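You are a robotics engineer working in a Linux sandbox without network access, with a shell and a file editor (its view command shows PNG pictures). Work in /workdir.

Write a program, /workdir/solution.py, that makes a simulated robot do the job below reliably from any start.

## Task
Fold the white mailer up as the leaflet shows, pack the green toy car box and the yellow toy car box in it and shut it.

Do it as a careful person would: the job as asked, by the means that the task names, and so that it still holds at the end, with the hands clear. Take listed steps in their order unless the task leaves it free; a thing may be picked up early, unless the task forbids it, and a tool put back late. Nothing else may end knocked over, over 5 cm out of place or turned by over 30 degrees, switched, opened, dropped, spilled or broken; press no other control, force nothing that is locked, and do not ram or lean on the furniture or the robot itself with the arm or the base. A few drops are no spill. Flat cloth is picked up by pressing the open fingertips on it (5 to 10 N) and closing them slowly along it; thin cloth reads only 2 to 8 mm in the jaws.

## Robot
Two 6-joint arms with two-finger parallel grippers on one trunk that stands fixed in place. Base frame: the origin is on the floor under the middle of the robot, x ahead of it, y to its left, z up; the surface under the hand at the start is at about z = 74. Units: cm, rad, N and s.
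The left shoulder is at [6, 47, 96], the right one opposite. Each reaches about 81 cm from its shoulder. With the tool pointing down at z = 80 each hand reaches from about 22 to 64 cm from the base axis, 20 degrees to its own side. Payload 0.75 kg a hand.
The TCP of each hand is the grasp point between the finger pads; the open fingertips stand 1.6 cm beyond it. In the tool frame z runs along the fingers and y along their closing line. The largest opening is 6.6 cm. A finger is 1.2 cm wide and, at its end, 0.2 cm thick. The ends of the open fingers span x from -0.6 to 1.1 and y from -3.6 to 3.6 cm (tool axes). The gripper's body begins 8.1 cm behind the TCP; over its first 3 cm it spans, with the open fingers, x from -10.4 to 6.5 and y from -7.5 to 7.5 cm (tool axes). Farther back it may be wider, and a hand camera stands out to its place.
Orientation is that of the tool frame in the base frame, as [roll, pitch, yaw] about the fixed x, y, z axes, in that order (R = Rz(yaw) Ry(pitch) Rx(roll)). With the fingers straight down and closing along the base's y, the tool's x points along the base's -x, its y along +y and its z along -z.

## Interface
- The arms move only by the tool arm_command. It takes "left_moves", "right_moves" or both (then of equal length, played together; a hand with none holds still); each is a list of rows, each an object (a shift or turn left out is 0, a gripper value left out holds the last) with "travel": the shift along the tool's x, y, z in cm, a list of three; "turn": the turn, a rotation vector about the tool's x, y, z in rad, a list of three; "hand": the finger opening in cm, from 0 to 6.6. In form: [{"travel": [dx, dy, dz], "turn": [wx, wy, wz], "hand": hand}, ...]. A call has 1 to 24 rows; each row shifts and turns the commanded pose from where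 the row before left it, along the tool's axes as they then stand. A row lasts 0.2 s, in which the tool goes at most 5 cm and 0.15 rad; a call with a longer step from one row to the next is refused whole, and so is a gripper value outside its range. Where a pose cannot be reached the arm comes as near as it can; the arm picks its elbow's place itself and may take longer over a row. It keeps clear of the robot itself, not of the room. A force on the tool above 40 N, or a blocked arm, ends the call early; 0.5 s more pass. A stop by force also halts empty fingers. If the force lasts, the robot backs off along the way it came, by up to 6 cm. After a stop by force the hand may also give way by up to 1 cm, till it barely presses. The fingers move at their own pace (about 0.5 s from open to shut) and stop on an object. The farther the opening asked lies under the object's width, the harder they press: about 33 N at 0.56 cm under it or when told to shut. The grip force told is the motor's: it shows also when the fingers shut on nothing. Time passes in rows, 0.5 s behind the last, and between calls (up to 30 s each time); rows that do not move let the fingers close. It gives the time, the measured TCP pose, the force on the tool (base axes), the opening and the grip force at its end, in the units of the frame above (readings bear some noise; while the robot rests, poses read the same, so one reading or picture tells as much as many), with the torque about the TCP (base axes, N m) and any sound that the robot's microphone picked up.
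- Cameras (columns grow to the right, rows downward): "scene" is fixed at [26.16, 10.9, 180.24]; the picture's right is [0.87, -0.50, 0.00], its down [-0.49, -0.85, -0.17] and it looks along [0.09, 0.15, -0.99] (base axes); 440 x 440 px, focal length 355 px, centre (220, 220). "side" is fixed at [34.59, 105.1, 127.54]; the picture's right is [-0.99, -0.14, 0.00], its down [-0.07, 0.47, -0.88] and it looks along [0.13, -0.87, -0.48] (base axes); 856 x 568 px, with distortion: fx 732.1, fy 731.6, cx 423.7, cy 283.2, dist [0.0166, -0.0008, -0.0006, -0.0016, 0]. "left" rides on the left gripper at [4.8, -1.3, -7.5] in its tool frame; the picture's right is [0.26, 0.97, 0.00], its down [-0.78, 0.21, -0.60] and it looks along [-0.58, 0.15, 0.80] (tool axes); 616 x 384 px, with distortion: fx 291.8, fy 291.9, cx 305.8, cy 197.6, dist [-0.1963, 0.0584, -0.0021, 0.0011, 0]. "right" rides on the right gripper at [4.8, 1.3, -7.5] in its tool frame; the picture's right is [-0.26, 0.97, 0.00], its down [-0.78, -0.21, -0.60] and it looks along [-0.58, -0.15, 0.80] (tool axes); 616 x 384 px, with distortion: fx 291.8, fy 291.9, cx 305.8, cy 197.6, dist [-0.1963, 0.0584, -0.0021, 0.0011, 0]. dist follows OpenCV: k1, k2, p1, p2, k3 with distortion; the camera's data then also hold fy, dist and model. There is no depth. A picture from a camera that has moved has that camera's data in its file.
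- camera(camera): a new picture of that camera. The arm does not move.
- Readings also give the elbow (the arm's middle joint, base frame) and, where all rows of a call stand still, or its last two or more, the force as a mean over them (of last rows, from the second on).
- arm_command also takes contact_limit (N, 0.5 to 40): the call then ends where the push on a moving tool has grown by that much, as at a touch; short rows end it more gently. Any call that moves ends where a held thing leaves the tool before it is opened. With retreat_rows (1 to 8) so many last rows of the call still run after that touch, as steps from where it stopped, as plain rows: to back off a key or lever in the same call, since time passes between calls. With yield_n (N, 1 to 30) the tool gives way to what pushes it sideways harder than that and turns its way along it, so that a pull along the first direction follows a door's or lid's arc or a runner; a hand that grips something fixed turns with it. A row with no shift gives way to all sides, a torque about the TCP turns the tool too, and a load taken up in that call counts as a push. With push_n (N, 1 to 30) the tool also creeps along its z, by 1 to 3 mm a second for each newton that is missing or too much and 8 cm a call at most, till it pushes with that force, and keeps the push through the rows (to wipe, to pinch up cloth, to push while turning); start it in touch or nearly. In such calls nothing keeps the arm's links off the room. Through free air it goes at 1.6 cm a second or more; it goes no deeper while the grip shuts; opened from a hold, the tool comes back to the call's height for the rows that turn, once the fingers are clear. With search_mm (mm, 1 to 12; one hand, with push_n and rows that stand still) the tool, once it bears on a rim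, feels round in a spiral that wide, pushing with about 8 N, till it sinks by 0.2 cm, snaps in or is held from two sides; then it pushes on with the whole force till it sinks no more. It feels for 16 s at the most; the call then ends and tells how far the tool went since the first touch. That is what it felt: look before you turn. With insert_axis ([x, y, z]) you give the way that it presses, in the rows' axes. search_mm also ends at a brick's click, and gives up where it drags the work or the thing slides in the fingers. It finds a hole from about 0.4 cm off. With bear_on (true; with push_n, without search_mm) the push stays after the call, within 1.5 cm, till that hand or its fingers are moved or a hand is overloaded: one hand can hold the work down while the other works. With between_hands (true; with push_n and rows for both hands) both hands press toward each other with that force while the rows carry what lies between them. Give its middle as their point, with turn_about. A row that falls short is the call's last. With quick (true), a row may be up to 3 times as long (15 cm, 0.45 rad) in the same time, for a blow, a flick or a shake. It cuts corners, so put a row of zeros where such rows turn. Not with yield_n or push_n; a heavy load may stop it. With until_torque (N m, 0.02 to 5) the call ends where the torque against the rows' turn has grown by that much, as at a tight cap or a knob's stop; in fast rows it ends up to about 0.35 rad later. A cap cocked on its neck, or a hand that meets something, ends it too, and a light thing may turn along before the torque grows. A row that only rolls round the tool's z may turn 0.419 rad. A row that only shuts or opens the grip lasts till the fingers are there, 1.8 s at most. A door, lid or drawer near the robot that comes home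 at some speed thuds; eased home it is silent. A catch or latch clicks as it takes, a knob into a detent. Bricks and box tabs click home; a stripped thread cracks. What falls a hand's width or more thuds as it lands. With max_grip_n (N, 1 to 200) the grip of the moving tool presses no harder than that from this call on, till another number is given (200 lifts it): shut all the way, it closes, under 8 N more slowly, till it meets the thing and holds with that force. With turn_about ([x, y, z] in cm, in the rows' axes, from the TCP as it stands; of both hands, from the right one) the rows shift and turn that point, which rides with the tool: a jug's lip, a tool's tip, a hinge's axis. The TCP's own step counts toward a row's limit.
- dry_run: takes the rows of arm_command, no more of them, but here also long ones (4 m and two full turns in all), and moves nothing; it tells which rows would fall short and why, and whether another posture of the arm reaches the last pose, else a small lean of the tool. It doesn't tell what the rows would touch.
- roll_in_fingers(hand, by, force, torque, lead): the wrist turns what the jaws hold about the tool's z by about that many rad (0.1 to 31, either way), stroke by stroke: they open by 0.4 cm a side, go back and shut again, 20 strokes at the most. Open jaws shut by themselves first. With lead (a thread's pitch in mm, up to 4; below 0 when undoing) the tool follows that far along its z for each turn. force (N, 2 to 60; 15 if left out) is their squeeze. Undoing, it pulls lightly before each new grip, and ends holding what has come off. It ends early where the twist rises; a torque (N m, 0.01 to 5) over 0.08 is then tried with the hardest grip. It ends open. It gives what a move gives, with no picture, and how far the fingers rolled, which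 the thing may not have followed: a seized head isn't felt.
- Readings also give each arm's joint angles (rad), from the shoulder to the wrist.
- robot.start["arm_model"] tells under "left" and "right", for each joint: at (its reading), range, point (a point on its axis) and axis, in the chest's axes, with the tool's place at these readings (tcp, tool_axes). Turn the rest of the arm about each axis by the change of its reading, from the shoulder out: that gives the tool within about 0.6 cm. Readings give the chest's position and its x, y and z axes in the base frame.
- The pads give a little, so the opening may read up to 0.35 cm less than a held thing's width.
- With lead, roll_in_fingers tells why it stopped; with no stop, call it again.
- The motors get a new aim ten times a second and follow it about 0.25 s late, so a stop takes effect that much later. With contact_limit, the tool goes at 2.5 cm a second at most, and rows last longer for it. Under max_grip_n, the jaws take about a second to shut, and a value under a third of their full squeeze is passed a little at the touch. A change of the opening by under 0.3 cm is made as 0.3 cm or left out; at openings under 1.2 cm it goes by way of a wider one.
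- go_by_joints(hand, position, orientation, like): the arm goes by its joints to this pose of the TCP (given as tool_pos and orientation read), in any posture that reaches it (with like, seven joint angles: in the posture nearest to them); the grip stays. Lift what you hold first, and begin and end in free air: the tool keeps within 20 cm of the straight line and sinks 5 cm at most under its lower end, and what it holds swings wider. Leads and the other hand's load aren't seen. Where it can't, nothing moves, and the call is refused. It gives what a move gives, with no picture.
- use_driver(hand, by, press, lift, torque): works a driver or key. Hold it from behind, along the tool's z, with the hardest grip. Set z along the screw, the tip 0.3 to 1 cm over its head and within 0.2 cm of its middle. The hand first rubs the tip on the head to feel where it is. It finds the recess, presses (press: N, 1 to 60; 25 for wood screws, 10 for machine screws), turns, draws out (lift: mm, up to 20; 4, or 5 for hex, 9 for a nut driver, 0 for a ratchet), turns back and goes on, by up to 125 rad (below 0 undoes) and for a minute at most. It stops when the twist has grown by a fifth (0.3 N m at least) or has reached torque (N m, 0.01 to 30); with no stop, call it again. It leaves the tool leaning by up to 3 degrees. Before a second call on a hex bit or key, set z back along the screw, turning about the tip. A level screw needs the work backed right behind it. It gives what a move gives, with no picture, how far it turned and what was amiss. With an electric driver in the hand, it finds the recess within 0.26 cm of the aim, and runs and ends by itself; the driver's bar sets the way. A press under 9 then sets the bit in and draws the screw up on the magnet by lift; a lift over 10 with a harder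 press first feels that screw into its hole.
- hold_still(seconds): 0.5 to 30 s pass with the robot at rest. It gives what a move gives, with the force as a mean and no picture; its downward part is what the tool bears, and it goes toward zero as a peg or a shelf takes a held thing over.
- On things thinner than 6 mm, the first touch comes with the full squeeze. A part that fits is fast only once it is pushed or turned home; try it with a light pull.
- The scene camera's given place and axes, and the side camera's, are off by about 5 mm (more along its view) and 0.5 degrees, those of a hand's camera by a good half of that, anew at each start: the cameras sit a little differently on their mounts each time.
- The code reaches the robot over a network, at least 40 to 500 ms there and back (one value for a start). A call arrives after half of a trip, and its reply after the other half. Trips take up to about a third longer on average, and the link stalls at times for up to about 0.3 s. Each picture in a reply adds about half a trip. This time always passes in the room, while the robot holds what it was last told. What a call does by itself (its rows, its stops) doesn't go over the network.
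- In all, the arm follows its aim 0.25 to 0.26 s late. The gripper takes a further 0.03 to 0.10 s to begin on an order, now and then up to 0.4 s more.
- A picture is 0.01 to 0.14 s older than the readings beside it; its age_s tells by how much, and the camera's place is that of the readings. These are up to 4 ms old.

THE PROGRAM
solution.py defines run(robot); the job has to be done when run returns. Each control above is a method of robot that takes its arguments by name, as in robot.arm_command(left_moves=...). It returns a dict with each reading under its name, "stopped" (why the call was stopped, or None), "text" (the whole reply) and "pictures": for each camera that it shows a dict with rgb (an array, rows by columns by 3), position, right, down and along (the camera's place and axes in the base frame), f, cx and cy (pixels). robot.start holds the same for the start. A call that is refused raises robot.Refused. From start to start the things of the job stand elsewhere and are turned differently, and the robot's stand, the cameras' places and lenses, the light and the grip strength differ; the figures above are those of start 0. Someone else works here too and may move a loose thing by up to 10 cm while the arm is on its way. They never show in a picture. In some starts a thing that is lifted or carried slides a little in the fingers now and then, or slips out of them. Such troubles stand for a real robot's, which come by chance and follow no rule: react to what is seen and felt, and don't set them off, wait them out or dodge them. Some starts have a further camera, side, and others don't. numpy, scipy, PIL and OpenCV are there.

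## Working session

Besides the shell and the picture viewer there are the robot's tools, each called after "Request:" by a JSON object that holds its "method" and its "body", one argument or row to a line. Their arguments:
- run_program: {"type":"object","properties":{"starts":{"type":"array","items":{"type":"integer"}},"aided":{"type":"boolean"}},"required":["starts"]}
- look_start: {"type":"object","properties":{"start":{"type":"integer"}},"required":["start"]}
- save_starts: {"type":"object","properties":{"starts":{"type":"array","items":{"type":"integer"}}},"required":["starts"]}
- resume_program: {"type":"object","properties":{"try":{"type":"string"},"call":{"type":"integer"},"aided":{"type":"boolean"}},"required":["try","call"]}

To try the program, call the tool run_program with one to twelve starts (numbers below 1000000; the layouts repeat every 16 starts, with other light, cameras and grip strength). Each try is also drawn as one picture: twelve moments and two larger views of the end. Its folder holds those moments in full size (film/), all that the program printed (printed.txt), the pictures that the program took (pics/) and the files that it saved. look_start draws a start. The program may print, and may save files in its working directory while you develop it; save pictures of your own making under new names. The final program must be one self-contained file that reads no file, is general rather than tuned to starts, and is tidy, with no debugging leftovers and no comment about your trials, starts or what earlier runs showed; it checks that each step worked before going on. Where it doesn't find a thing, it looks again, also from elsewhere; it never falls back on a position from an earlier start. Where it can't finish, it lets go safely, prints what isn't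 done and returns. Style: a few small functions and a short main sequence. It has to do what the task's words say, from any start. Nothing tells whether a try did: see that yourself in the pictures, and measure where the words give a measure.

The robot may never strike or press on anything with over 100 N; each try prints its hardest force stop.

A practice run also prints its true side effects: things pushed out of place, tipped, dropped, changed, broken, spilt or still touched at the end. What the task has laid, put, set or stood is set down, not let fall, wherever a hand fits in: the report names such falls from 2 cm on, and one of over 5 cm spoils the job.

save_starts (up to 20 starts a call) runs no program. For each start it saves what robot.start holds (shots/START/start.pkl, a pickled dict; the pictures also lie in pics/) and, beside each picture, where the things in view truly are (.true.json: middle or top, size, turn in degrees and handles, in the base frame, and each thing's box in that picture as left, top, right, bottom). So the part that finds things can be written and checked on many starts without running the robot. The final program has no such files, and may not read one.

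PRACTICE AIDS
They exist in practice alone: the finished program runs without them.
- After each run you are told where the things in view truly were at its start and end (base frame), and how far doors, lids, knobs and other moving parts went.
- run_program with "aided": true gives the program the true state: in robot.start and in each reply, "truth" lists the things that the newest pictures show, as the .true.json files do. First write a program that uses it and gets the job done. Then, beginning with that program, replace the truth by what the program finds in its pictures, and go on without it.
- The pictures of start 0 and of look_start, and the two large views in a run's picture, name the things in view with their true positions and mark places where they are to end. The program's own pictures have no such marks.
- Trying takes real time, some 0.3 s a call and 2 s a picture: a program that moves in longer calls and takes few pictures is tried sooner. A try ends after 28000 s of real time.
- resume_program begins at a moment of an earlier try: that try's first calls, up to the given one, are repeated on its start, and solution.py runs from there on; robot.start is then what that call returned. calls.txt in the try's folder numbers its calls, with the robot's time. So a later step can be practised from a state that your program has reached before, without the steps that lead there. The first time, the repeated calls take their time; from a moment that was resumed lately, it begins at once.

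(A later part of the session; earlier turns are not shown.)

```bash
cd /workdir; cat src/b_model.py src/c_sight.py
```

```text
# ---------------------------------------------------------------- the mailer

CARD = 0.28
Panel = namedtuple("Panel", "parent hinge out outline")


def cut_pattern():
    """Each panel of the flat blank: what it hangs on, where, which way it lies, and its outline."""
    both = lambda half: half + [(-u, v) for u, v in half[::-1]]
    along = lambda half: half + [(u, -v) for u, v in half[::-1]]
    ear = [(8.49, 5.6), (12.92, 5.6), (13.4, 6.05), (13.4, 9.62), (10.9, 11.04), (8.49, 11.2)]
    panels = {
        "base": Panel(None, 0, X, both([(8.83, -5.4), (8.83, 5.4)])),
        "front wall": Panel("base", 5.4, -Y, both([(0.55, -10.5), (1.08, -11.41), (8.49, -11.41), (8.49, -5.4)])),
        "back wall": Panel("base", 5.4, Y, both([(8.49, 5.4), (8.49, 11.5)])),
        "lid": Panel("back wall", 11.5, Y, both([(7.7, 11.5), (7.7, 21.9)])),
        "tuck": Panel("lid", 21.9, Y, both([(7.24, 21.9), (7.24, 25.4), (6.94, 26.32), (6.24, 27.09), (5.25, 27.43)])),
    }
    for hand, side in (("right", 1), ("left", -1)):
        for name, parent, hinge, outline in [
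            ("front ear", "front wall", 8.49, [(u, -v) for u, v in ear]),
            ("back ear", "back wall", 8.49, ear),
            ("wing", "lid", 7.7, [(7.7, 11.7), (9.0, 11.95), (10.3, 12.8), (11.6, 14.2), (12.86, 16.15), (12.86, 19.42), (7.7, 21.22)]),
            ("outer wall", "base", 8.83, along([(8.83, 5.49), (14.95, 5.49)])),
            ("wall top", f"{hand} outer wall", 14.95, along([(14.95, 5.09), (15.61, 5.06)])),
            ("inner wall", f"{hand} wall top", 15.61, along([(15.61, 5.06), (21.31, 4.78), (21.31, 3.7), (21.6, 3.6), (21.6, 1.9), (21.31, 1.8)])),
        ]:
            panels[f"{hand} {name}"] = Panel(parent, hinge, side * X, [(side * u, v) for u, v in outline])
    return panels


PANELS = cut_pattern()


def place_panels(folds):
    """Rotation and shift of each panel in the mailer's axes, for fold angles in degrees."""
    placed = {"base": (np.eye(3), np.zeros(3))}
    for name, panel in list(PANELS.items())[1:]:
        R, shift = placed[panel.parent]
        pivot, fold = panel.hinge * panel.out + CARD / 2 * Z, turn(np.cross(panel.out, Z), folds.get(name, 0.0))
        placed[name] = R @ fold, shift + R @ (pivot - fold @ pivot)
    return placed


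# ---------------------------------------------------------------- seeing

NAMES = list(PANELS)
FREE_TABLE = (17.5, 65.0), (-45.0, 66.0)
CELL = 0.05


def on_free_table(points):
    low, high = np.transpose(FREE_TABLE)
    return ((points[..., :2] > low) & (points[..., :2] < high)).all(-1)


def pattern_cells(points):
    return np.clip((np.asarray(points)[..., :2] + 30) / CELL, 0, 1199)


def pattern_map():
    """The number of the panel at each place of the flat blank."""
    cells = np.full((1200, 1200), -1, np.int16)
    for index, panel in enumerate(PANELS.values()):
        cv2.fillPoly(cells, [pattern_cells(panel.outline).astype(np.int32)], index)
    return cells


def pattern_edges(step=0.45):
    """Points along each panel's outline: the panel's number, the point and the outward direction."""
    rows = []
    for index, panel in enumerate(PANELS.values()):
        outline = np.array(panel.outline)
        sense = np.sign(cv2.contourArea(outline.astype(np.float32), True))
        for a, b in zip(outline, np.roll(outline, -1, axis=0)):
            count, (du, dv) = max(1, round(np.linalg.norm(b - a) / step)), sense * unit(b - a)
            rows += [[index, *(a + (b - a) * (k + 0.5) / count), CARD / 2, dv, -du, 0] for k in range(count)]
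    rows = np.array(rows)
    return rows[:, 0].astype(int), rows[:, 1:4], rows[:, 4:]


PATTERN = pattern_map()
EDGE_PANEL, EDGE_POINT, EDGE_OUT = pattern_edges()


class Shape:
    """The mailer's panels in the room."""

    def __init__(self, frame, folds):
        placed = place_panels(folds).values()
        self.R = np.array([frame.axes @ R for R, _ in placed])
        self.shift = frame([shift for _, shift in placed])

    def world(self, panel, points):
        return np.einsum("...ij,...j->...i", self.R[panel], points) + self.shift[panel]

    def outlines(self):
        return [self.world(k, np.array([[u, v, CARD / 2] for u, v in PANELS[name].outline])) for k, name in enumerate(NAMES)]

    def cast(self, eye, points):
        """The first panel on the ray from the eye through each point (-1: none), and how far beyond the point."""
        start = np.einsum("kji,kj->ki", self.R, eye - self.shift)
        rays = np.einsum("kji,nj->nki", self.R, points - eye)
        share = (np.where(start[:, 2] > CARD / 2, CARD, 0) - start[:, 2]) / (rays[..., 2] + 1e-9)
        cells = pattern_cells(start + share[..., None] * rays).astype(int)
        share[(PATTERN[cells[..., 1], cells[..., 0]] != np.arange(len(NAMES))) | (share < 0)] = 99
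        return np.where(share.min(1) < 99, share.argmin(1), -1), (share.min(1) - 1) * np.linalg.norm(points - eye, axis=1)


class View:
    """A picture with the camera's axes (columns of R) and place; parts of the robot are masked out."""

    def __init__(self, picture, R, eye, hulls=()):
        self.R, self.eye = R, eye
        self.focal = np.array([picture["f"], picture.get("fy", picture["f"])])
        self.centre, self.dist = np.array([picture["cx"], picture["cy"]]), picture.get("dist", np.zeros(5))
        self.rgb = gaussian_filter(np.asarray(picture["rgb"], np.float32), (0.7, 0.7, 0)) + 4
        self.pale = np.minimum(self.rgb[..., 2] / self.rgb[..., 0], 1.1)          # wood is warm, card is not
        self.light = np.log(self.rgb.mean(2))
        self.hidden = np.zeros(self.pale.shape, np.uint8)
        for hull in hulls:
            self.hide(hull)

    def hide(self, corners):
        between = np.linspace(corners[:, None], corners[None], 12).reshape(-1, 3)
        between = between[self.ahead(between, 0.3)]
        if len(between) > 2:
            outline = cv2.convexHull(np.clip(self.project(between), -3000, 3000).astype(np.int32))
            cv2.fillPoly(self.hidden, [outline], 1)
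            cv2.polylines(self.hidden, [outline], True, 1, 12)

    def ahead(self, points, cosine=0.45):
        return (points - self.eye) @ self.R[:, 2] > cosine * np.linalg.norm(points - self.eye, axis=-1)

    def nudged(self, nudge):
        return spin(nudge[:3]) @ self.R, self.eye + nudge[3:]

    def project(self, points, nudge=None):
        R, eye = (self.R, self.eye) if nudge is None else self.nudged(nudge)
        local = (points - eye) @ R
        x, y = np.moveaxis(local[..., :2] / np.maximum(local[..., 2:], 1e-3), -1, 0)
        (k1, k2, p1, p2, k3), r2 = self.dist, x * x + y * y
        gain = 1 + r2 * (k1 + r2 * (k2 + r2 * k3))
        bent = [x * gain + 2 * p1 * x * y + p2 * (r2 + 2 * x * x), y * gain + p1 * (r2 + 2 * y * y) + 2 * p2 * x * y]
        return np.stack(bent, -1) * self.focal + self.centre

    def sample(self, layer, pixels, outside=np.nan):
        return map_coordinates(layer, [pixels[..., 1], pixels[..., 0]], np.float32, order=1, cval=outside)

    def on_plane(self, points, height=TABLE):
        """Where the rays through the points meet a level plane."""
        drop = np.maximum(self.eye[2] - points[..., 2:], 1e-3)
        return self.eye + (points - self.eye) * (self.eye[2] - height) / drop

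    def edges(self, shape):
        """The mailer's edges that this view shows: panel, point on it, normal in the picture, whether wood is behind."""
        panel, flat, out = EDGE_PANEL, EDGE_POINT, EDGE_OUT
        sight = self.eye - shape.world(panel, flat)
        sight /= np.linalg.norm(sight, axis=1, keepdims=True)
        facing = (sight * shape.R[panel, :, 2]).sum(1)
        flat = flat + np.sign(facing)[:, None] * CARD / 2 * Z
        at, inside = shape.world(panel, flat), shape.world(panel, flat - 0.2 * out)
        across = np.cross(shape.world(panel, flat + np.cross(out, Z)) - at, sight)
        across *= np.sign(((at - inside) * across).sum(1, keepdims=True)) / np.linalg.norm(across, axis=1, keepdims=True)
        pixel = self.project(at)
        tangent = self.project(shape.world(panel, flat + 0.02 * np.cross(out, Z))) - pixel
        normal = tangent[:, ::-1] * [1, -1] / (np.linalg.norm(tangent, axis=1, keepdims=True) + 1e-9)
        normal *= np.sign(((self.project(at + 0.02 * across) - pixel) * normal).sum(1, keepdims=True))
        beside, gap = shape.cast(self.eye, at + 0.55 * across)
        flush = (beside >= 0) & (np.abs((shape.R[beside, :, 2] * shape.R[panel, :, 2]).sum(1)) > 0.9) & (gap < 2.5)
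        wood = (beside < 0) & on_free_table(self.on_plane(at + across))
        seen = (shape.cast(self.eye, inside)[1] > -0.15) & ~flush & self.ahead(at) & (self.sample(self.hidden, pixel, 1) == 0)
        return panel[seen], flat[seen], pixel[seen], normal[seen], wood[seen]

    def contrast(self, pixel, normal, wood, offsets):
        """How much like an edge of card it looks at these offsets along the normals, from 0 to about 1."""
        line = pixel[:, None] + offsets[:, None] * normal[:, None]
        step = lambda layer: self.sample(layer, line - normal[:, None]) - self.sample(layer, line + normal[:, None])
        strength = np.where(wood[:, None], step(self.pale) / 0.16, np.abs(step(self.light)) / 0.22)
        return np.nan_to_num(strength) * (self.sample(self.hidden, line, 1) == 0)

    def match(self, shape, reach):
        """Edges of the mailer with the pixel where each is found, within `reach` pixels."""
        panel, flat, pixel, normal, wood = self.edges(shape)
        offsets = np.arange(-reach - 0.5, reach + 0.6, 0.5)
        strength = self.contrast(pixel, normal, wood, offsets)
        peaks = (strength[:, 1:-1] >= strength[:, :-2]) & (strength[:, 1:-1] > strength[:, 2:])
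        best = (np.minimum(strength[:, 1:-1], 1) * peaks * (1 - 0.4 * np.abs(offsets[1:-1]) / reach)).argmax(1)
        a, b, c = (strength[np.arange(len(best)), best + k] for k in range(3))
        offset = offsets[best + 1] + 0.25 * np.clip((a - c) / np.minimum(a - 2 * b + c, -1e-6), -1, 1)
        found = (b > 0.35) & peaks.any(1)
        weight = np.where(wood, 1.0, 0.5)
        return [array[found] for array in (panel, flat, pixel + offset[:, None] * normal, normal, weight)]

    def score(self, shape):
        """For each point of the mailer's edges about +0.5 if it is there and -0.5 if not, and its pixel."""
        _, _, pixel, normal, wood = self.edges(shape)
        strength = np.clip(self.contrast(pixel, normal, wood, np.linspace(-1.5, 1.5, 5)).max(1), 0, 1)
        return np.where(wood, strength - 0.45, 0.7 * (strength - 0.4)), pixel

    def evidence(self, shape):
        """The sum of the scores, in which points that crowd together share one vote."""
        score, pixel = self.score(shape)
        return (score / np.exp(-cdist(pixel, pixel, "sqeuclidean") / 6).sum(1)).sum()


def fit(views, slacks, place, folds, flaps, reaches, place_slack=5.0):
    """Adjust the mailer's place, the angles of `flaps` and the cameras' poses until the edges agree with the views.

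    Slacks tell how far each may be off (cameras: degrees, cm); gives the place and the folds.
    """
    slack = np.r_[[place_slack] * 3, [10.0] * len(flaps), np.ravel([[np.radians(a)] * 3 + [b] * 3 for a, b in slacks])]

    def unpack(z):
        x = np.zeros(len(slack))
        x[slack > 0] = z * slack[slack > 0]
        bent = {name: folds.get(name, 0.0) + change for name, change in zip(flaps, x[3:])}
        return place + x[:3], {**folds, **bent}, x[3 + len(flaps):].reshape(-1, 6)

    def errors(z, matches, scale):
        moved, bent, nudges = unpack(z)
        shape = Shape(Frame(*moved), bent)
        rows = [weight * np.arctan(((view.project(shape.world(panel, flat), nudge) - pixel) * normal).sum(1) / scale)
                for view, nudge, (panel, flat, pixel, normal, weight) in zip(views, nudges, matches)]
        return np.r_[np.concatenate(rows), z]

    z, poses = np.zeros((slack > 0).sum()), [(view.R, view.eye) for view in views]
    for reach in reaches:
        moved, bent, nudges = unpack(z)
        matches = []
        for view, nudge, pose in zip(views, nudges, poses):
            view.R, view.eye = view.nudged(nudge)
            matches.append(view.match(Shape(Frame(*moved), bent), reach))
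            view.R, view.eye = pose
        z = least_squares(errors, z, args=(matches, max(1.0, reach / 2.5)), max_nfev=8).x
    place, folds, nudges = unpack(z)
    for view, nudge in zip(views, nudges):
        view.R, view.eye = view.nudged(nudge)
    return place, folds


def table_map(view, layers, cell, height=TABLE):
    """Layers of the view as they lie over the free table, rows along x; what is not seen is nan."""
    x, y = (np.arange(low, high, cell) for low, high in FREE_TABLE)
    points = np.stack([*np.meshgrid(x, y, indexing="ij"), np.full((len(x), len(y)), height)], -1)
    pixels = view.project(points)
    seen = view.ahead(points) & (view.sample(view.hidden, pixels, 1) == 0)
    return np.array([np.where(seen, view.sample(layer, pixels), np.nan) for layer in layers])


def search(view, place, folds, yaws, cell=0.4):
    """The place on the table where the mailer's silhouette best covers what is pale."""
    pale = table_map(view, [view.pale], cell)[0]
    wood = np.nanmedian(pale)
    card = np.nan_to_num(np.clip((pale - wood) / 0.13 - 1.2, -1, 1))
    half, found = round(34 / cell), []
    card = np.pad(card, half).astype(np.float32)
    for yaw in yaws:
        mask = np.zeros((2 * half + 1,) * 2, np.uint8)
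        for outline in Shape(Frame(*place[:2], yaw), folds).outlines():
            cells = (view.on_plane(outline)[:, :2] - place[:2]) / cell + half
            cv2.fillPoly(mask, [np.round(cells[:, ::-1]).astype(np.int32)], 1)
        template = 2.0 * mask - cv2.dilate(mask, np.ones((9, 9), np.uint8))
        _, best, _, (column, row) = cv2.minMaxLoc(cv2.matchTemplate(card, template.astype(np.float32), cv2.TM_CCORR))
        found.append((best, FREE_TABLE[0][0] + row * cell, FREE_TABLE[1][0] + column * cell, yaw))
    return np.array(max(found)[1:])


CAR, COLOURS = np.array([8.5, 4.0, 1.8]), ("green", "yellow")


def paint_map(view, colour, cell, height):
    """Where that car box's paint shows, judged against the wood's own hue, and where nothing is seen."""
    red, green, blue = np.moveaxis(np.log(view.rgb + 12), 2, 0)
    hues = green - red, green - blue
    table = table_map(view, hues, 0.5)
    warm = table[1] - table[0] > 0.2
    wood = np.median(table[:, warm], axis=1) if warm.sum() > 400 else np.array([-0.17, 0.27])
    greener, yellower = table_map(view, hues, cell, height) - wood[:, None, None]
    if colour == "green":
        return (greener > 0.33) & (yellower > -0.3), np.isnan(greener)
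    return (yellower > 0.22) & (greener > -0.04) & (greener < 0.25), np.isnan(greener)


def paint_inside(view, colour, frame, cell=0.12):
    """The area of that car box's paint within the mailer's walls."""
    height = TABLE + CARD + CAR[2]
    points = np.argwhere(paint_map(view, colour, cell, height)[0]) * cell + np.array(FREE_TABLE)[:, 0]
    return (np.abs(frame.local(np.insert(points, 2, height, axis=1))[:, :2]) < [7.5, 4.6]).all(1).sum() * cell ** 2


def find_car(view, colour, floor=0.0, cell=0.12):
    """Place (x, y, yaw of its length) of a toy car box that lies `floor` above the table, or None."""
    height, square = TABLE + floor + CAR[2], lambda size: np.ones((size, size), np.uint8)
    paint, unseen = (mask.astype(np.uint8) for mask in paint_map(view, colour, cell, height))
    paint, unseen = cv2.morphologyEx(paint, cv2.MORPH_OPEN, square(2)), cv2.dilate(unseen, square(5), borderValue=1)
    _, blobs, stats, _ = cv2.connectedComponentsWithStats(cv2.dilate(paint, square(23)))
    ways, found = np.array([turn(Z, a)[:2, 0] for a in range(0, 360, 10)]), []
    for blob in np.flatnonzero(stats[1:, cv2.CC_STAT_AREA] * cell ** 2 > 22) + 1:
        cells = np.argwhere((blobs == blob) & (paint > 0))
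        points = cells * cell + np.array(FREE_TABLE)[:, 0]
        reach, middle = (points @ ways.T).max(0), points.mean(0)
        free = unseen[tuple(cells[(points @ ways.T).argmax(0)].T)] == 0

        def errors(place):
            corners = view.on_plane(Frame(*place)(CUBE * CAR / 2 + (floor + CAR[2] / 2) * Z), height)
            beyond = (corners[:, :2] @ ways.T).max(0) - reach
            return np.where(free, beyond, np.minimum(beyond, 0))

        if free.mean() > 0.45:
            best = min((least_squares(errors, [*middle, yaw], x_scale=[1, 1, 10], loss="soft_l1", f_scale=0.15)
                        for yaw in (0, 60, 120)), key=lambda result: result.cost)
            pixel = np.linalg.norm([*middle, height] - view.eye) / view.focal[0]
            if on_free_table(best.x):
                found.append((np.abs(best.fun[free]).mean() / (0.3 + 2.8 * pixel), list(best.x)))
    return np.array(min(found)[1]) if found and min(found)[0] < 1 else None
```

```bash
cd /workdir; cat src/d_mailer.py src/h_main.py
```

```text
WORK = np.array([37.2, 5.0, -90.0])                     # where both arms reach all of the mailer
STANDING = WORK + [1.3, 0, 0], [1.8, 1.5, 4]            # the same with its walls up, and how far it may be off
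SHUTTING = np.array([37.2, 2.0, -90.0])                 # nearer to the right arm, which shuts the lid
LOOSE = [name for name in NAMES[1:] if "top" not in name and "inner" not in name]


class Mailer:
    """Where the mailer lies, how far each of its flaps is folded and what is in it, as last seen."""

    def __init__(self, rig):
        self.rig, self.place, self.folds, self.contents = rig, WORK, {}, set()

    @property
    def frame(self):
        return Frame(*self.place)

    @property
    def shape(self):
        return Shape(self.frame, self.folds)

    def locate(self):
        """Search the whole table for the flat blank, with the hands out of the way."""
        for u in (31, 36, 26):
            stand_clear(self.rig, u)
            view = self.rig.look()
            place = search(view, self.place, self.folds, np.arange(-270, 90, 4))
            self.place, _ = fit([view], [(0.1, 0.7)], place, self.folds, [], (6, 3, 2))
            score, _ = view.score(self.shape)
            if len(score) > 150 and score.mean() > 0.2:
                self.rig.scene_pose = view.R, view.eye
                return
        raise Failure("the mailer was not found")

    def track(self, view):
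        """The place that best explains a scene view: the last one, adjusted, or one found by a search."""
        found = self.place
        for _ in range(2):
            found = search(view, found, self.folds, found[2] + np.arange(-36, 37, 4))
        near, far = (fit([view], [(0, 0)], start, self.folds, [], (7, 4, 2))[0] for start in (self.place, found))
        return far if self.evidence([view], far, self.folds) > self.evidence([view], near, self.folds) + 4 else near

    @staticmethod
    def evidence(views, place, folds):
        return sum(view.evidence(Shape(Frame(*place), folds)) for view in views)

    def confirm(self):
        """Make sure, before a hand comes down, that the mailer still lies where it was."""
        view = self.rig.look()
        place = self.track(view)
        better = self.evidence([view], place, self.folds) > self.evidence([view], self.place, self.folds) + 4
        if better and (np.abs(place - self.place) > [1, 1, 4]).any():
            raise Failure("the mailer has moved")

    def inspect(self, expected=None, *scans):
        """Look at the mailer from above and, with the hands' cameras, from both sides."""
        rig = self.rig
        rig.travel({arm: Frame(*WORK, arm.side).pose([23, 0.5, 12], down(20), X, OPEN) for arm in rig.arms}, clear=9, exact=False)
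        self.measure([rig.look(arm) for arm in (None, *rig.arms)], expected or {}, scans)

    def measure(self, views, expected, scans):
        """Fit the place and the folds to views, the scene's first; each scan lists folds to be tried."""
        before = self.folds
        self.folds = max({**before, **expected}, before, key=lambda folds: self.evidence(views, self.place, folds))
        self.place = self.track(views[0])
        self.folds = {**before, **expected}
        for scan in scans:
            self.folds = max(({**self.folds, **folds} for folds in scan), key=lambda folds: self.evidence(views, self.place, folds))
        slacks = [(0, 0)] + [(0.4, 0.15)] * (len(views) - 1)
        self.place, self.folds = fit(views, slacks, self.place, self.folds, [name for name in LOOSE if name in self.folds], (4, 3, 2))

    def angle(self, name):
        return self.folds.get(name, 0.0)

    def lies_at(self, place, slack):
        return bool((np.abs(self.place - place) < slack).all())


def stand_clear(rig, u=31, cameras=(Y, -Y)):
    """Both hands go to the sides, high up, with the least turn of the wrist."""
    def aside(arm):
        poses = [Frame(*WORK, arm.side).pose([u, 6, 24], down(18, -90), camera, OPEN) for camera in cameras]
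        return min(poses, key=lambda pose: np.abs(arm.joints_for(pose, POSTURE) - arm.aimed).max())

    rig.swing({arm: aside(arm) for arm in rig.arms})


# ---------------------------------------------------------------- calibration

SURVEY = [  # fingertips, fingers and camera of the poses from which a hand sees the flat blank
    ([11, -3, 13], down(8), -Y),
    ([13, 3, 13], down(20), X),
    ([20, 0, 13], down(68, -10), Z),
    ([10, 6, 14], down(42), -X),
    ([10, 7, 12], down(18, -40), Y),
    ([12, 8, 9], down(50, -8), Y),
    ([11, -3, 7], down(48, 5), -Y),
    ([13, -6, 10], down(22, -95), X - 0.5 * Y),
]


def sight_blank(view, place):
    """Find the pose of a hand's camera from the flat blank; False if the blank is not made out."""
    shape = Shape(Frame(*place), {})
    _, _, pixel, normal, wood = view.edges(shape)
    shifts = np.mgrid[-56:57:4, -56:57:4].reshape(2, -1).T
    pale = np.where(view.hidden > 0, np.nan, view.pale)
    probe = lambda k: view.sample(pale, shifts[:, None] + (pixel + k * normal)[wood])
    right, below = shifts[sum(np.nansum(np.clip(probe(-k) - probe(k), -0.2, 0.2), 1) for k in (4, 9, 15)).argmax()]
    view.R = view.R @ spin(np.array([below, -right, 0]) / view.focal[0] / 1.1)
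    fit([view], [(8, 4)], place, {}, [], (18, 12, 8, 5, 3, 2), place_slack=0)
    score, _ = view.score(shape)
    return (score > 0).sum() > 70 and score.mean() > 0.12


def adjust(rig, sightings):
    """Fit the errors of the joint readings, of the cameras' mounts and of the scene camera to the sightings."""
    pivot = np.array([37, 10, TABLE])
    slack = np.r_[np.tile(np.r_[np.radians([3.0] * 6 + [0.35] * 3), [0.3] * 3], 2), np.radians(0.6), 1.2, 1.2, 0.05]

    def errors(z):
        x, rows = z * slack, []
        for arm, own in zip(rig.arms, x[:24].reshape(2, 12)):
            arm.offset, arm.mount = own[:6], own[6:]
        twist = spin(x[24] * Z)
        for arm, q, seen_axes, seen_place in sightings:
            (axes, place), tip = arm.lens(q), arm.true_pose(q).tip
            swing = twist @ seen_axes @ axes.T
            rows += [(pivot + twist @ (seen_place - pivot) + x[25:] + swing @ (tip - place) - tip) / 0.1, rotvec(swing) / 0.005]
        return np.r_[np.arcsinh(np.ravel(rows) / 2) * 2, z]

    z = least_squares(errors, np.zeros(len(slack))).x
    errors(z)
    x = z * slack
    moved = lambda R, p: (spin(x[24] * Z) @ R, pivot + spin(x[24] * Z) @ (p - pivot) + x[25:])
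    rig.scene_pose = moved(*rig.scene_pose)
    sightings[:] = [(arm, q, *moved(R, p)) for arm, q, R, p in sightings]


def calibrate(rig, mailer, poses, sightings):
    """Look at the blank with both hands from these poses; sightings count only if it has stayed in place."""
    for _ in range(3):
        place, new = mailer.place, []
        frame = Frame(WORK[0], np.clip(place[1], 5, 10), WORK[2])
        for pose in poses:
            rig.swing({arm: frame.seen_by(arm).pose(*pose, OPEN) for arm in rig.arms})
            views = {arm: rig.look(arm) for arm in rig.arms}
            new += [(arm, arm.q, view.R, view.eye) for arm, view in views.items() if sight_blank(view, place)]
        mailer.locate()
        if np.abs(mailer.place - place).max() < 0.4 and all(sum(row[0] is arm for row in new) > 1 for arm in rig.arms):
            sightings += new
            adjust(rig, sightings)
            return mailer.locate()
    raise Failure("the hands' cameras did not make out the mailer")


# ---------------------------------------------------------------- bringing the blank to the middle

def drag_blank(mailer, goal, push=18.0):
    """Slide the mailer toward a place with shut fingers pressed on it: one hand fetches it, two turn it."""
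    rig, place = mailer.rig, mailer.place
    if mailer.angle("back wall") < 20 and (abs(place[1] - goal[1]) > 6 or place[0] > 39):
        spots, goal = {rig.left if place[1] > goal[1] - 4 else rig.right: 0}, [36, goal[1], place[2]]
    else:
        spots = dict.fromkeys(rig.arms, 12.5)
    ways = {}
    for arm, u in spots.items():
        work = Frame(*WORK, arm.side)
        tips = np.array([Frame(*stage, arm.side)([u, 0, CARD]) for stage in np.linspace(place, goal, 8)])
        R = aim(work.axes @ down(25), -work.axes[:, 1])
        ways[arm] = [Pose(tip, R, 0.0, push * (0.38 * unit(step) - Z)) for tip, step in zip(tips, np.gradient(tips, axis=0))]
    rig.travel({arm: Pose(way[0].tip + 1.5 * Z, way[0].R, 0.0) for arm, way in ways.items()}, clear=8)
    rig.move({arm: way[0]._replace(force=-push * Z) for arm, way in ways.items()}, speed=2)
    rig.move(ways, speed=6)
    rig.move({arm: [Pose(arm.now.tip + rise * Z, arm.now.R) for rise in (0, 6)] for arm in ways})


# ---------------------------------------------------------------- the steps

# `act` gets the number of earlier attempts; `check` looks whether the step is done.
Step = namedtuple("Step", "name act check attempts", defaults=(4,))
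ENDS = {"front": -1, "back": 1}


def sweep(name, low, high, step):
    return [{name: angle} for angle in range(low, high + 1, step)]


WALLS = sweep("back wall", 51, 99, 3), sweep("front wall", 52, 104, 4)


def centre(mailer, place, slack):
    """Bring the mailer back to where the next step can reach it."""
    for _ in range(4):
        if mailer.lies_at(place, slack):
            return
        if max(mailer.angle("left outer wall"), mailer.angle("right outer wall")) < 10:
            drag_blank(mailer, place)
        else:
            arm = nearer_arm(mailer.rig, mailer.place + 5 * Y)
            take_lid(mailer, arm)
            leave_lid(mailer, arm, place)
        mailer.inspect({}, *WALLS if mailer.angle("back wall") >= 50 else ())
    raise Failure("the mailer could not be brought back within reach")


def survey_step(mailer, poses, sightings):
    def act(_):
        mailer.locate()
        calibrate(mailer.rig, mailer, poses, sightings)
        surveyed.append(poses)

    surveyed = []
    return Step("find the mailer and check the arms against it", act, lambda: bool(surveyed), 2)


def parking_step(rig, colour):
    in_the_way = lambda place: abs(place[1] - WORK[1]) < 27

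    def act(_):
        place = spot_car(rig, colour)
        if in_the_way(place):
            arm = nearer_arm(rig, place)
            put_aside(rig, arm, pick_car(rig, arm, colour, place))

    return Step(f"move the {colour} toy car box out of the way", act, lambda: not in_the_way(spot_car(rig, colour)), 6)


def fetching_step(mailer):
    def check():
        mailer.locate()
        return mailer.lies_at(WORK, [0.7, 1.5, 2.5])

    def act(attempt):
        if attempt or not check():
            drag_blank(mailer, WORK)

    return Step("bring the mailer within reach of both arms", act, check, 8)


def wall_step(mailer, end, fold, least, *scans):
    def act(_):
        centre(mailer, WORK + [0.3, 0, 0], [1.3, 2, 4])
        fold(mailer)

    def check():
        mailer.inspect({f"{end} wall": 82}, sweep(f"{end} wall", 0, 105, 3), *scans)
        return mailer.angle(f"{end} wall") > least

    return Step(f"fold the {end} wall up", act, check)


def ears_step(mailer, arm, other):
    ears = {f"{arm.name} {end} ear": sign for end, sign in ENDS.items()}

    def act(_):
        centre(mailer, *STANDING)
        holder = hold_inside(mailer, other)
        for name, end in ears.items():
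            if mailer.angle(name) < 78:
                fold_ear(mailer.rig, arm, holder, end)
        holder.leave()

    def check():
        mailer.inspect(dict.fromkeys(ears, 93), *WALLS, *(sweep(name, -35, 115, 5) for name in ears))
        return min(map(mailer.angle, ears)) >= 78

    return Step(f"fold the {arm.name} ears in", act, check)


def standing_step(mailer):
    rig = mailer.rig

    def act(attempt):
        centre(mailer, *STANDING)
        holder = hold_inside(mailer, rig.right)
        stand_front_wall(rig, rig.left, holder, attempt)
        holder.leave()

    def check():
        mailer.inspect({}, *WALLS)
        return mailer.angle("front wall") > 79

    return Step("stand the front wall upright", act, check)


def side_shapes(arm, outers, rolls):
    return [dict(zip(side_parts(arm), (outer, roll / 2, roll / 2))) for outer in outers for roll in rolls]


def side_parts(arm):
    return [f"{arm.name} {part}" for part in ("outer wall", "wall top", "inner wall")]


def raising_step(mailer, arm, other):
    def act(attempt):
        centre(mailer, *STANDING)
        holder = hold_inside(mailer, other)
        raise_side(mailer.rig, arm, holder, attempt)
        holder.leave()

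    def check():
        raised = side_shapes(arm, [26], [18])[0]
        mailer.inspect(raised, side_shapes(arm, [0], [0]) + side_shapes(arm, range(4, 37, 2), range(10, 27, 4)), *WALLS)
        return mailer.angle(f"{arm.name} outer wall") > 15

    return Step(f"raise the {arm.name} side flap", act, check)


def locking_step(mailer, arm, other):
    rig, parts = mailer.rig, side_parts(arm)

    def act(_):
        centre(mailer, *STANDING)
        holder, side = hold_inside(mailer, other), mailer.frame.seen_by(arm)
        roll_side(rig, arm, holder)
        holder.leave()
        take_lid(mailer, other, look=False)
        press_side(rig, arm, side, close_side(rig, arm, side))
        leave_lid(mailer, other, WORK)

    def check():
        locked = dict.fromkeys(parts, 90)
        mailer.inspect(locked, [locked] + side_shapes(arm, range(15, 76, 10), range(20, 121, 20)), *WALLS)
        return min(map(mailer.angle, parts)) > 80

    return Step(f"fold the {arm.name} side wall up and lock it", act, check)


def packing_step(mailer, colour):
    rig = mailer.rig

    def act(attempt):
        centre(mailer, WORK, [1.3, 1.5, 3])
        if attempt:
            rig.travel({rig.left: packing_grasp(mailer, rig.left, 17, -2).pose(12, OPEN)}, before_descent=mailer.confirm)
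            look_inside(mailer, rig.left)
        if colour not in mailer.contents:
            pack_car(mailer, colour)

    def check():
        mailer.inspect()
        return colour in mailer.contents

    return Step(f"pack the {colour} toy car box", act, check, 7)


def wing_step(mailer, arm, other, place):
    name = f"{arm.name} wing"

    def act(attempt):
        centre(mailer, WORK, [1.5, 1.8, 4])
        fold_wing(mailer, arm, other, 160 + 3 * attempt)
        leave_lid(mailer, other, place)

    def check():
        mailer.inspect({name: 90}, sweep("lid", -12, 12, 3), sweep(name, 0, 120, 4))
        return mailer.angle(name) > 83

    return Step(f"fold the lid's {name} in", act, check)


def shutting_step(mailer):
    rig = mailer.rig

    def act(_):
        if max(mailer.angle("lid"), mailer.angle("tuck")) < 20:
            centre(mailer, SHUTTING, [1.3, 1.5, 3])
        stop = Backstop(mailer, rig.left)
        if max(mailer.angle("lid"), mailer.angle("tuck")) < 20:
            crease_tuck(rig, rig.right, stop)
            mailer.folds.update(lid=3.0, tuck=52.0)
        shut_lid(rig, rig.right, stop, np.clip(mailer.angle("lid"), 0, 60), np.clip(mailer.angle("tuck"), 35, 66))

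    def check():
        mailer.inspect({"lid": 90, "tuck": 90}, sweep("lid", -6, 93, 3), sweep("tuck", 0, 110, 5))
        return mailer.angle("lid") > 84

    return Step("shut the lid", act, check)


def plan_job(mailer):
    """The steps in the leaflet's order."""
    rig, sightings = mailer.rig, []
    left, right = rig.arms
    return [
        survey_step(mailer, SURVEY[1:4], sightings),
        *(parking_step(rig, colour) for colour in COLOURS),
        fetching_step(mailer),
        survey_step(mailer, SURVEY, sightings),
        wall_step(mailer, "front", fold_front_wall, 79, *(sweep(f"{arm.name} front ear", -48, 24, 6) for arm in rig.arms)),
        wall_step(mailer, "back", fold_back_wall, 64, WALLS[1]),
        ears_step(mailer, right, left), ears_step(mailer, left, right),
        standing_step(mailer),
        raising_step(mailer, right, left), locking_step(mailer, right, left),
        raising_step(mailer, left, right), locking_step(mailer, left, right),
        *(packing_step(mailer, colour) for colour in COLOURS),
        wing_step(mailer, left, right, WORK), wing_step(mailer, right, left, SHUTTING),
        shutting_step(mailer),
    ]


def back_off(rig):
    """Let go of whatever the hands hold and draw them back; a toy car box is set down first."""
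    for arm in sorted(rig.arms, key=lambda arm: arm.now.tip[2]):
        loaded = holds_car(arm)
        with suppress(Failure):
            if loaded:
                tip, R = arm.now[:2]
                rig.move({arm: Pose(np.r_[tip[:2], TABLE + CAR_HOLD + 0.1], R)}, speed=4)
        with suppress(Failure):
            rig.grip(arm, min(arm.width + 1.5, OPEN) if loaded or arm.width < 0.1 else OPEN)
            tip, R = arm.now[:2]
            rig.move({arm: [Pose(tip - 7 * R[:, 2] + rise * Z, R) for rise in (0.5, 3)]}, speed=8)


def carry_out(rig, step):
    for attempt in range(step.attempts):
        try:
            step.act(attempt)
        except Failure as trouble:
            print(f"{step.name}: {trouble}")
            back_off(rig)
        if step.check():
            return
    raise Failure(f"no success in {step.attempts} attempts")


def run(robot):
    rig = Rig(robot)
    todo = plan_job(Mailer(rig))
    try:
        while todo:
            carry_out(rig, todo[0])
            todo.pop(0)
        print("The mailer is folded, packed and shut.")
    except Failure as trouble:
        back_off(rig)
        print(f"Stopped: {trouble}. Not done: {'; '.join(step.name for step in todo)}.")
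```

```bash
cd /workdir; cat src/e_fold.py
```

```text
# ---------------------------------------------------------------- folding

class Crease(namedtuple("Crease", "at out up length")):
    """A fold line through `at`; its flap lies along `out` and folds toward `up`."""

    def along(self, angle):
        return np.cos(np.radians(angle)) * self.out + np.sin(np.radians(angle)) * self.up

    def point(self, angle, radius, behind=0.0):
        return self.at + radius * self.along(angle) - behind * self.along(angle + 90)

    def resistance(self, angle, radius):
        """The push that holds the flap at an angle."""
        bend = np.radians(min(angle, 17 + (angle - 17) / 3))
        return 1.5 * self.length * bend / radius * self.along(angle + 90)


def steps(start, end, step=10):
    return np.linspace(start, end, int(np.ceil(abs(end - start) / step)) + 1)[1:]


def ramp(x, xs, ys):
    return float(np.interp(x, xs, ys))


class Holder:
    """Shut fingers that pin the card to the table and push back against the other hand."""

    def __init__(self, mailer, arm, u, v, lean, push=22.0, camera=-Y, clear=5, rise=2.0, look=True):
        self.rig, self.frame, self.arm, self.rise = mailer.rig, mailer.frame, arm, rise
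        at = lambda w, force=None: self.frame.seen_by(arm).pose([u, v, w], down(lean), camera, force=force)
        self.pose = at(CARD + 0.05, -push * Z)
        self.rig.travel({arm: at(1.2)}, clear, before_descent=mailer.confirm if look else None)
        self.rig.move({arm: self.pose}, speed=2)

    def against(self, arm, path, speed):
        back = lambda pose: self.pose.force - (0 if pose.force is None else 0.7 * pose.force * [1, 1, 0])
        self.rig.move({arm: path, self.arm: [self.pose._replace(force=back(pose)) for pose in path]}, speed=speed)

    def leave(self):
        self.rig.move({self.arm: self.pose._replace(force=-3 * Z)})
        tip, R = self.arm.now[:2]
        away = tip + self.rise * Z - 12 * unit(R[:, 2] * [1, 1, 0])
        self.rig.move({self.arm: [Pose(tip + 0.3 * Z - (self.rise - 2) * R[:, 2], R), Pose(away, R)]})


def hold_inside(mailer, arm):
    camera = Y + 0.5 * X
    mailer.rig.travel({arm: mailer.frame.seen_by(arm).pose([9, -3, 9], down(20), camera)}, clear=9, exact=False)
    return Holder(mailer, arm, 1.5, -1.3, 20, camera=camera, clear=9, rise=9.5)


def flick(rig, arm, holder, at, crease, width, preload, lift=60):
    """Raise a flap that lies flat; gives its crease as felt.

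    One open finger is set on the table and drawn against the flap's free edge, carries the edge up
    by friction and lets it go, so that the flap stands off the table. Where the edge slips off, the
    finger shoots on over the flap; it then tries again, pressing harder.
    """
    foot, out = crease.at * [1, 1, 0] + width * crease.out, crease.out
    felt = lambda: (arm.now.tip - at(foot).tip) @ holder.frame.seen_by(arm).axes
    rig.travel({arm: at(foot + 0.9 * out + 3 * Z)}, clear=8)
    for push in preload + np.arange(0, 7, 2):
        rig.move({arm: at(foot + 0.9 * out + 0.8 * Z)}, speed=5)
        rig.move({arm: at(foot + 0.9 * out, -4 * Z)}, speed=2)
        floor = np.clip(felt()[2], -0.4, 0.4) * Z
        holder.against(arm, [at(foot + floor + (1 - t) * 0.9 * out, -t * push * out - 2.5 * Z)
                             for t in np.linspace(0.2, 1, 5)], speed=3)
        arc = crease._replace(at=crease.at + floor + np.clip(felt() @ out, -0.5, 0.5) * out)
        holder.against(arm, [at(arc.point(a, width - 0.1, 0.1), -push * arc.along(a)) for a in (0.47 * lift, lift)], speed=20)
        slipped = felt() @ out < -0.62 * width
        holder.against(arm, [at(arc.point(lift, width + 0.8)), at(arc.point(0.6 * lift, width + 1.8))], speed=8)
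        if not slipped:
            return arc
    raise Failure("the flap's edge slips off the finger")


def push_path(at, crease, width, start, end, reach=1.5):
    """The finger gets in behind a flap that stands off the table and pushes it on."""
    path = []
    for angle in steps(start, end):
        radius = width - ramp(angle, [0, 50], [0.1, reach])
        force = crease.resistance(angle, radius) - ramp(angle, [10, 50], [4, 0]) * crease.along(angle)
        path.append(at(crease.point(angle, radius, 0.14), force, angle))
    return path


def fold_front_wall(mailer):
    """Card springs back, so this wall, like each flap, is folded far past upright."""
    rig, arm, width = mailer.rig, mailer.rig.right, 6.01
    side = mailer.frame.seen_by(arm)
    holder = Holder(mailer, rig.left, -0.5, 4, 42)
    at = lambda point, force=None, a=0: side.pose(point, down(ramp(a, [30, 120], [9, 24]), -90), X, OPEN, -Y, force)
    wall = Crease(np.array([4, -5.4, 0.14]), -Y, Z, 17)
    if mailer.angle("front wall") < 20:
        wall, angle = flick(rig, arm, holder, at, wall, width, 15), 163
    else:
        angle = 167
        rig.travel({arm: at(wall.point(36, width + 1.8))}, clear=8)
    rig.move({arm: [at(wall.point(15, width + 1.2)), at(wall.point(3, width + 0.9))]}, speed=6)
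    path = push_path(at, wall, width, 0, angle)
    holder.against(arm, [at(wall.point(3, width), 3 * Y)] + path, speed=6)
    rig.insist(arm, path[-1])
    holder.against(arm, push_path(at, wall, width, angle, 110) + [at(wall.point(80, r), a=100) for r in (4.5, 9)], speed=8)
    holder.leave()


def on_ear(side, wall, angle, grip=0.0, shift=0 * X, force=None):
    """Jaws on the back wall's ear, with the wall at an angle."""
    bend, slant = (ramp(angle, [0, 45, 90, 120, 150], ys) for ys in ([50, 36, 4, -27, -49], [0, 22, 33, 21, -3]))
    ear, held = (Crease(wall.point(a, 4.2), X, wall.along(a + 90), 5.6) for a in (angle, min(angle, 150)))
    upright = wall.along(min(angle, 150))
    fingers = -np.cos(np.radians(slant)) * held.along(bend) - np.sin(np.radians(slant)) * upright
    return side.pose(ear.point(bend, 1.7, 0.14) + shift, fingers, -upright, grip, held.along(bend - 90), force)


def take_ear(mailer, start):
    """Take the back wall's right ear between the jaws; gives the wall's crease as felt."""
    rig, arm = mailer.rig, mailer.rig.right
    side, wall = mailer.frame.seen_by(arm), Crease(np.array([8.49, 5.4, 0.14]), Y, Z, 17)
    if start > 0:
        rig.travel({arm: on_ear(side, wall, start, 5, 6 * X + Z)}, clear=9, before_descent=mailer.confirm)
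        rig.move({arm: [on_ear(side, wall, start, grip) for grip in (5, 1.3)]}, speed=4)
        rig.grip(arm, 0, 25)
    else:
        holder = Holder(mailer, rig.left, 1, 8.4, 40)
        at = lambda point, force=None: side.pose(point, down(15), -Y, OPEN, X, force)
        ear = flick(rig, arm, holder, at, Crease(np.array([8.49, 8.4, 0.14]), X, Z, 5.6), 4.91, 11)
        wall = wall._replace(at=ear.at - 3 * Y)
        jaws = lambda grip, *shift: on_ear(side, wall, 0, grip, np.array(shift))
        rig.move({arm: [jaws(4, 4.6, -0.8, 1), jaws(4, 4.4, -0.8, -1.1)]}, speed=8)
        holder.against(arm, [jaws(4, 1.8, -0.6, -1.1), jaws(4, 0, 0, 0), jaws(1.3, 0, 0, 0)], speed=4)
        rig.grip(arm, 0, 25)
        holder.leave()
    if not 0.08 < arm.width < 0.6:
        raise Failure("the ear is not between the jaws")
    return wall


def fold_back_wall(mailer, angle=158):
    """Turn the back wall by its ear; the holding hand changes its place before the lid comes over."""
    rig, arm = mailer.rig, mailer.rig.right
    start = mailer.angle("back wall") * (mailer.angle("back wall") > 12)
    side, wall = mailer.frame.seen_by(arm), take_ear(mailer, start)
    eased = lambda a, b: [on_ear(side, wall, a) for a in steps(a, b)]

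    def turned(a, b, press):
        force = lambda a: wall.resistance(a, 4.2) - ramp(a, [50, 90, 120, 153], press) * wall.along(a)
        return [on_ear(side, wall, a, force=force(a)) for a in steps(a, b)]

    if start < 45:
        holder = Holder(mailer, rig.left, 2, -2.3, 42, push=25, camera=Y, look=False)
        holder.against(arm, turned(start, 85, [2, 2, 2, 2]) + eased(85, 45), speed=6)
        holder.leave()
    holder = Holder(mailer, rig.left, 14.2, -1, 42, look=False)
    path = turned(max(start, 45), angle, [3, 12, 9, 2])
    holder.against(arm, path, speed=6)
    rig.insist(arm, path[-1])
    holder.against(arm, eased(angle, 88), speed=6)
    rig.grip(arm, 2.5)
    rig.move({arm: on_ear(side, wall, 88, 2.5, 6 * X + 2 * Z)})
    holder.leave()


def fold_ear(rig, arm, holder, end, angle=163):
    """Sweep the front (end = -1) or back (1) ear in with shut fingers.

    They pass low under the lid's wing at the back, and start close to the wall at the front, where the ear is bent out.
    """
    side = holder.frame.seen_by(arm)
    ear = Crease(np.array([8.49, 5.6 * end, 1.3]), X, -end * Y, 5.6)

    def at(point, a=0, force=None):
        fingers = down(ramp(a, [-100, -15], [27, 50]), ramp(a, [60, 140], [0, -12 * end]))
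        return side.pose(point, fingers, Y if end > 0 else 0.5 * Z - Y, force=force)

    def swept(a):
        point = ear.point(a, ramp(a, [-100, -15], [4, 3.3]), 0.27 + 0.5 * abs(np.cos(np.radians(a))))
        return at(point + ramp(a, [-100, -15], [1.3, 0]) * Z, a, ear.resistance(max(a, 0), 3.3))

    entry = [at([16.5, 12.5, 4.3]), at([11, 12.5, 1.3])] if end > 0 else [at([5.8, -10, w], -110) for w in (8, 2.6)]
    path = [swept(a) for a in steps(-15 if end > 0 else -105, angle, 15)]
    rig.travel({arm: entry[0]}, clear=8)
    holder.against(arm, entry[1:] + path, speed=8)
    rig.insist(arm, path[-1])
    holder.against(arm, path[-2:-7:-1] + [at([18, 2 * end, 4])], speed=8)


def stand_front_wall(rig, arm, holder, effort):
    """Push the front wall, which the sweeps have left leaning out, upright from outside."""
    side = holder.frame.seen_by(arm)
    at = lambda u, v, w=3.4, force=None: side.pose([u, -v, w], down(35, -10), 0.5 * Z - Y, force=force)
    rig.travel({arm: at(8, 10, 8)}, clear=8)
    holder.against(arm, [at(7, 10), at(7, 5.7 - 0.3 * effort, force=4 * Y)], speed=8)
    holder.against(arm, [at(7, 8.5), at(13, 9, 8)], speed=12)


def on_lid(mailer, arm, u=1.5, height=15.2, grip=None, force=None):
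    """Jaws across the open lid and its tuck flap, from above."""
    tilt = mailer.angle("back wall") + 0.6 * mailer.angle("lid") - 90
    point = np.array([u, 5.4, 0]) + height * turn(X, tilt) @ Z
    return mailer.frame.seen_by(arm).pose(point, turn(X, 0.4 * tilt) @ down(42), -X, grip, None, force)


def take_lid(mailer, arm, look=True):
    """Take the open lid and hold it upright, which also holds the mailer in its place."""
    rig, at = mailer.rig, partial(on_lid, mailer, arm)
    rig.travel({arm: at(13, 19, OPEN)}, clear=16, before_descent=mailer.confirm if look else None)
    rig.move({arm: [at(6, 18), at(grip=5), at(grip=1.5)]}, speed=6)
    rig.grip(arm, 0)
    if not 0.08 < arm.width < 1.0:
        raise Failure("the lid is not between the jaws")
    mailer.folds.update({"back wall": 87.0, "lid": 0.0})
    rig.move({arm: at(force=-6 * Z)}, speed=3)


def leave_lid(mailer, arm, place):
    """Slide the mailer to a place by its lid and let go."""
    at, mailer.place = partial(on_lid, mailer, arm), place
    mailer.rig.move({arm: at()}, speed=4)
    mailer.rig.grip(arm, 4.5)
    mailer.rig.move({arm: [at(6, 18), at(16, 19)]})


OUTER_WALL = Crease(np.array([8.83, 0, 0.14]), X, Z, 11)


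def raise_side(rig, arm, holder, effort):
    """Lift a side's whole flap, so that its three creases all begin to give."""
    side = holder.frame.seen_by(arm)
    at = lambda point, force=None, a=0: side.pose(point, down(ramp(a, [30, 120], [12, 24])), -Y, OPEN, X, force)
    arc = flick(rig, arm, holder, at, OUTER_WALL._replace(at=np.array([12.5, -0.5, 0.14])), 8.81, 9 + effort, 40)
    flap = arc._replace(at=arc.at - 3.67 * X)
    rig.move({arm: [at(flap.point(8, 14)), at(flap.point(1.5, 13.4))]}, speed=6)
    path = push_path(at, flap, 12.48, 0, 80)
    holder.against(arm, [at(flap.point(1.5, 12.48), -2 * X)] + path, speed=8)
    holder.against(arm, path[-2:-5:-1] + [at(flap.point(40, 15), a=80)], speed=10)


def on_side(side, point, lean, grip, force=None, finger=-X):
    """Jaws across a side wall, with the inner finger (or another) at a point."""
    v, forward = ramp(lean, [5, 16], [-0.75, -2.4]), ramp(lean, [5, 16, 30], [17, 13, 10])
    pose = side.pose(np.array(point) + v * Y, turn(Y, lean) @ turn(X, forward) @ -Z, -Y, grip or 0, finger, force)
    return pose._replace(grip=grip)


def on_inner_wall(outer, roll, reach):
    """A point `reach` from the inner wall's hinge, with the outer wall and the roll over it at these angles."""
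    hinge = OUTER_WALL.point(outer, 6.12) + 0.66 * OUTER_WALL.along(outer + roll / 2)
    return OUTER_WALL._replace(at=hinge).point(outer + roll, reach, 0.14)


def astride_side(side, roll, reach, height):
    """One fingertip on the inner wall, the other backing the upright outer wall."""
    a, b = on_inner_wall(88.5, roll, reach), OUTER_WALL.point(88.5, height, 0.14)
    return on_side(side, a, np.degrees(np.arctan2(a[2] - b[2], b[0] - a[0])), np.linalg.norm(a - b), -Z)


def roll_side(rig, arm, holder):
    """Stand the outer wall against the ears and roll the inner wall over them."""
    side = holder.frame.seen_by(arm)
    rig.travel({arm: on_side(side, [24, 0, 11], 30, 0)}, clear=11)
    rig.move({arm: on_side(side, [23, 0, 2], 40, 0)})
    path = [on_side(side, on_inner_wall(outer, roll, reach), lean, grip, -X) for outer, roll, reach, lean, grip in (
        (20, 20, 4.3, 40, 0), (30, 30, 3.5, 40, 0), (45, 30, 2.4, 43, 3), (62, 30, 1.6, 45, 4.4), (80, 35, 1.3, 45, 4.4), (88, 55, 1.3, 47, 4.2))]
    holder.against(arm, [on_side(side, [20, 0, 3.5], 40, 0)] + path, speed=6)
    holder.against(arm, [astride_side(side, 74, 1.4, 5), astride_side(side, 88, 1.7, 4.9)], speed=3)


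def close_side(rig, arm, side):
    """Pinch the inner wall against the outer one and slide down on them, which leads the tabs into their slots."""
    jaws, clicks = partial(on_side, side, finger=X), rig.clicks
    path = [astride_side(side, *row) for row in ((102, 2.2, 4.4), (114, 3, 3.6), (126, 3.7, 2.7), (138, 4.2, 2))]
    rig.move({arm: path + [jaws([9, 0, 1.9], 12, 4, -2 * Z), jaws([9, 0, 1.6], 2, 4, -2 * Z)]}, speed=3)
    for lean, grip in ((-1, 3.4), (-3, 2.8), (-2, 2.2), (0, 1.7)):
        rig.move({arm: jaws([9, 0, 1.6], lean, grip)}, speed=2)
    for squeeze in (11, 13, 16):
        rig.move({arm: jaws([9, 0, 1.7], 3, 1.3)}, speed=2)
        rig.grip(arm, 0, squeeze)
        if arm.width > 1.5:
            continue
        wall = side.local(arm.now.tip)[0] + arm.width / 2
        for w, lean, push in ((1.4, 3, 15), (1.1, 0, 21), (0.8, -3, 23), (1.2, 0, 2)):
            if rig.clicks < clicks + 2 or push == 2:
                rig.move({arm: jaws([wall - 0.45, 0, w], lean, None, -push * Z)}, speed=1)
        if rig.clicks > clicks:
            break
    if not 0.6 < arm.width < 1.1:
        raise Failure("the inner wall did not come against the outer wall")
    return rig.clicks - clicks


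def press_side(rig, arm, side, clicks):
    """Press a side wall's top level, and on until both of its tabs have clicked home."""
    wall, wanted = side.local(arm.now.tip)[0], rig.clicks + 2 - clicks
    over = lambda inward, w, grip=0.35, force=None: on_side(side, [wall - inward, -0.9, w], 0, grip, force, 0 * X)
    rig.grip(arm, 2.8)
    rig.move({arm: [over(0.1, 3.5, 2.8), over(0.1, 7.8, 2.8)]}, speed=8)
    rig.move({arm: over(0.1, 7.3)}, speed=2)
    if arm.width > 0.6:
        raise Failure("the side wall does not stay down")
    for count, (inward, push) in enumerate(((0.1, 20), (0.35, 20), (0.2, 24))):
        if count < 2 or rig.clicks < wanted:
            rig.move({arm: [over(inward, 7), over(inward, 6.5), over(inward, 6.4, force=-push * Z)]}, speed=2)
            rig.move({arm: [over(inward, 6.4, force=-2 * Z), over(inward, 7.3)]}, speed=2)
    rig.move({arm: [over(0, 8.5), over(-9, 10, 0)]}, speed=8)
```

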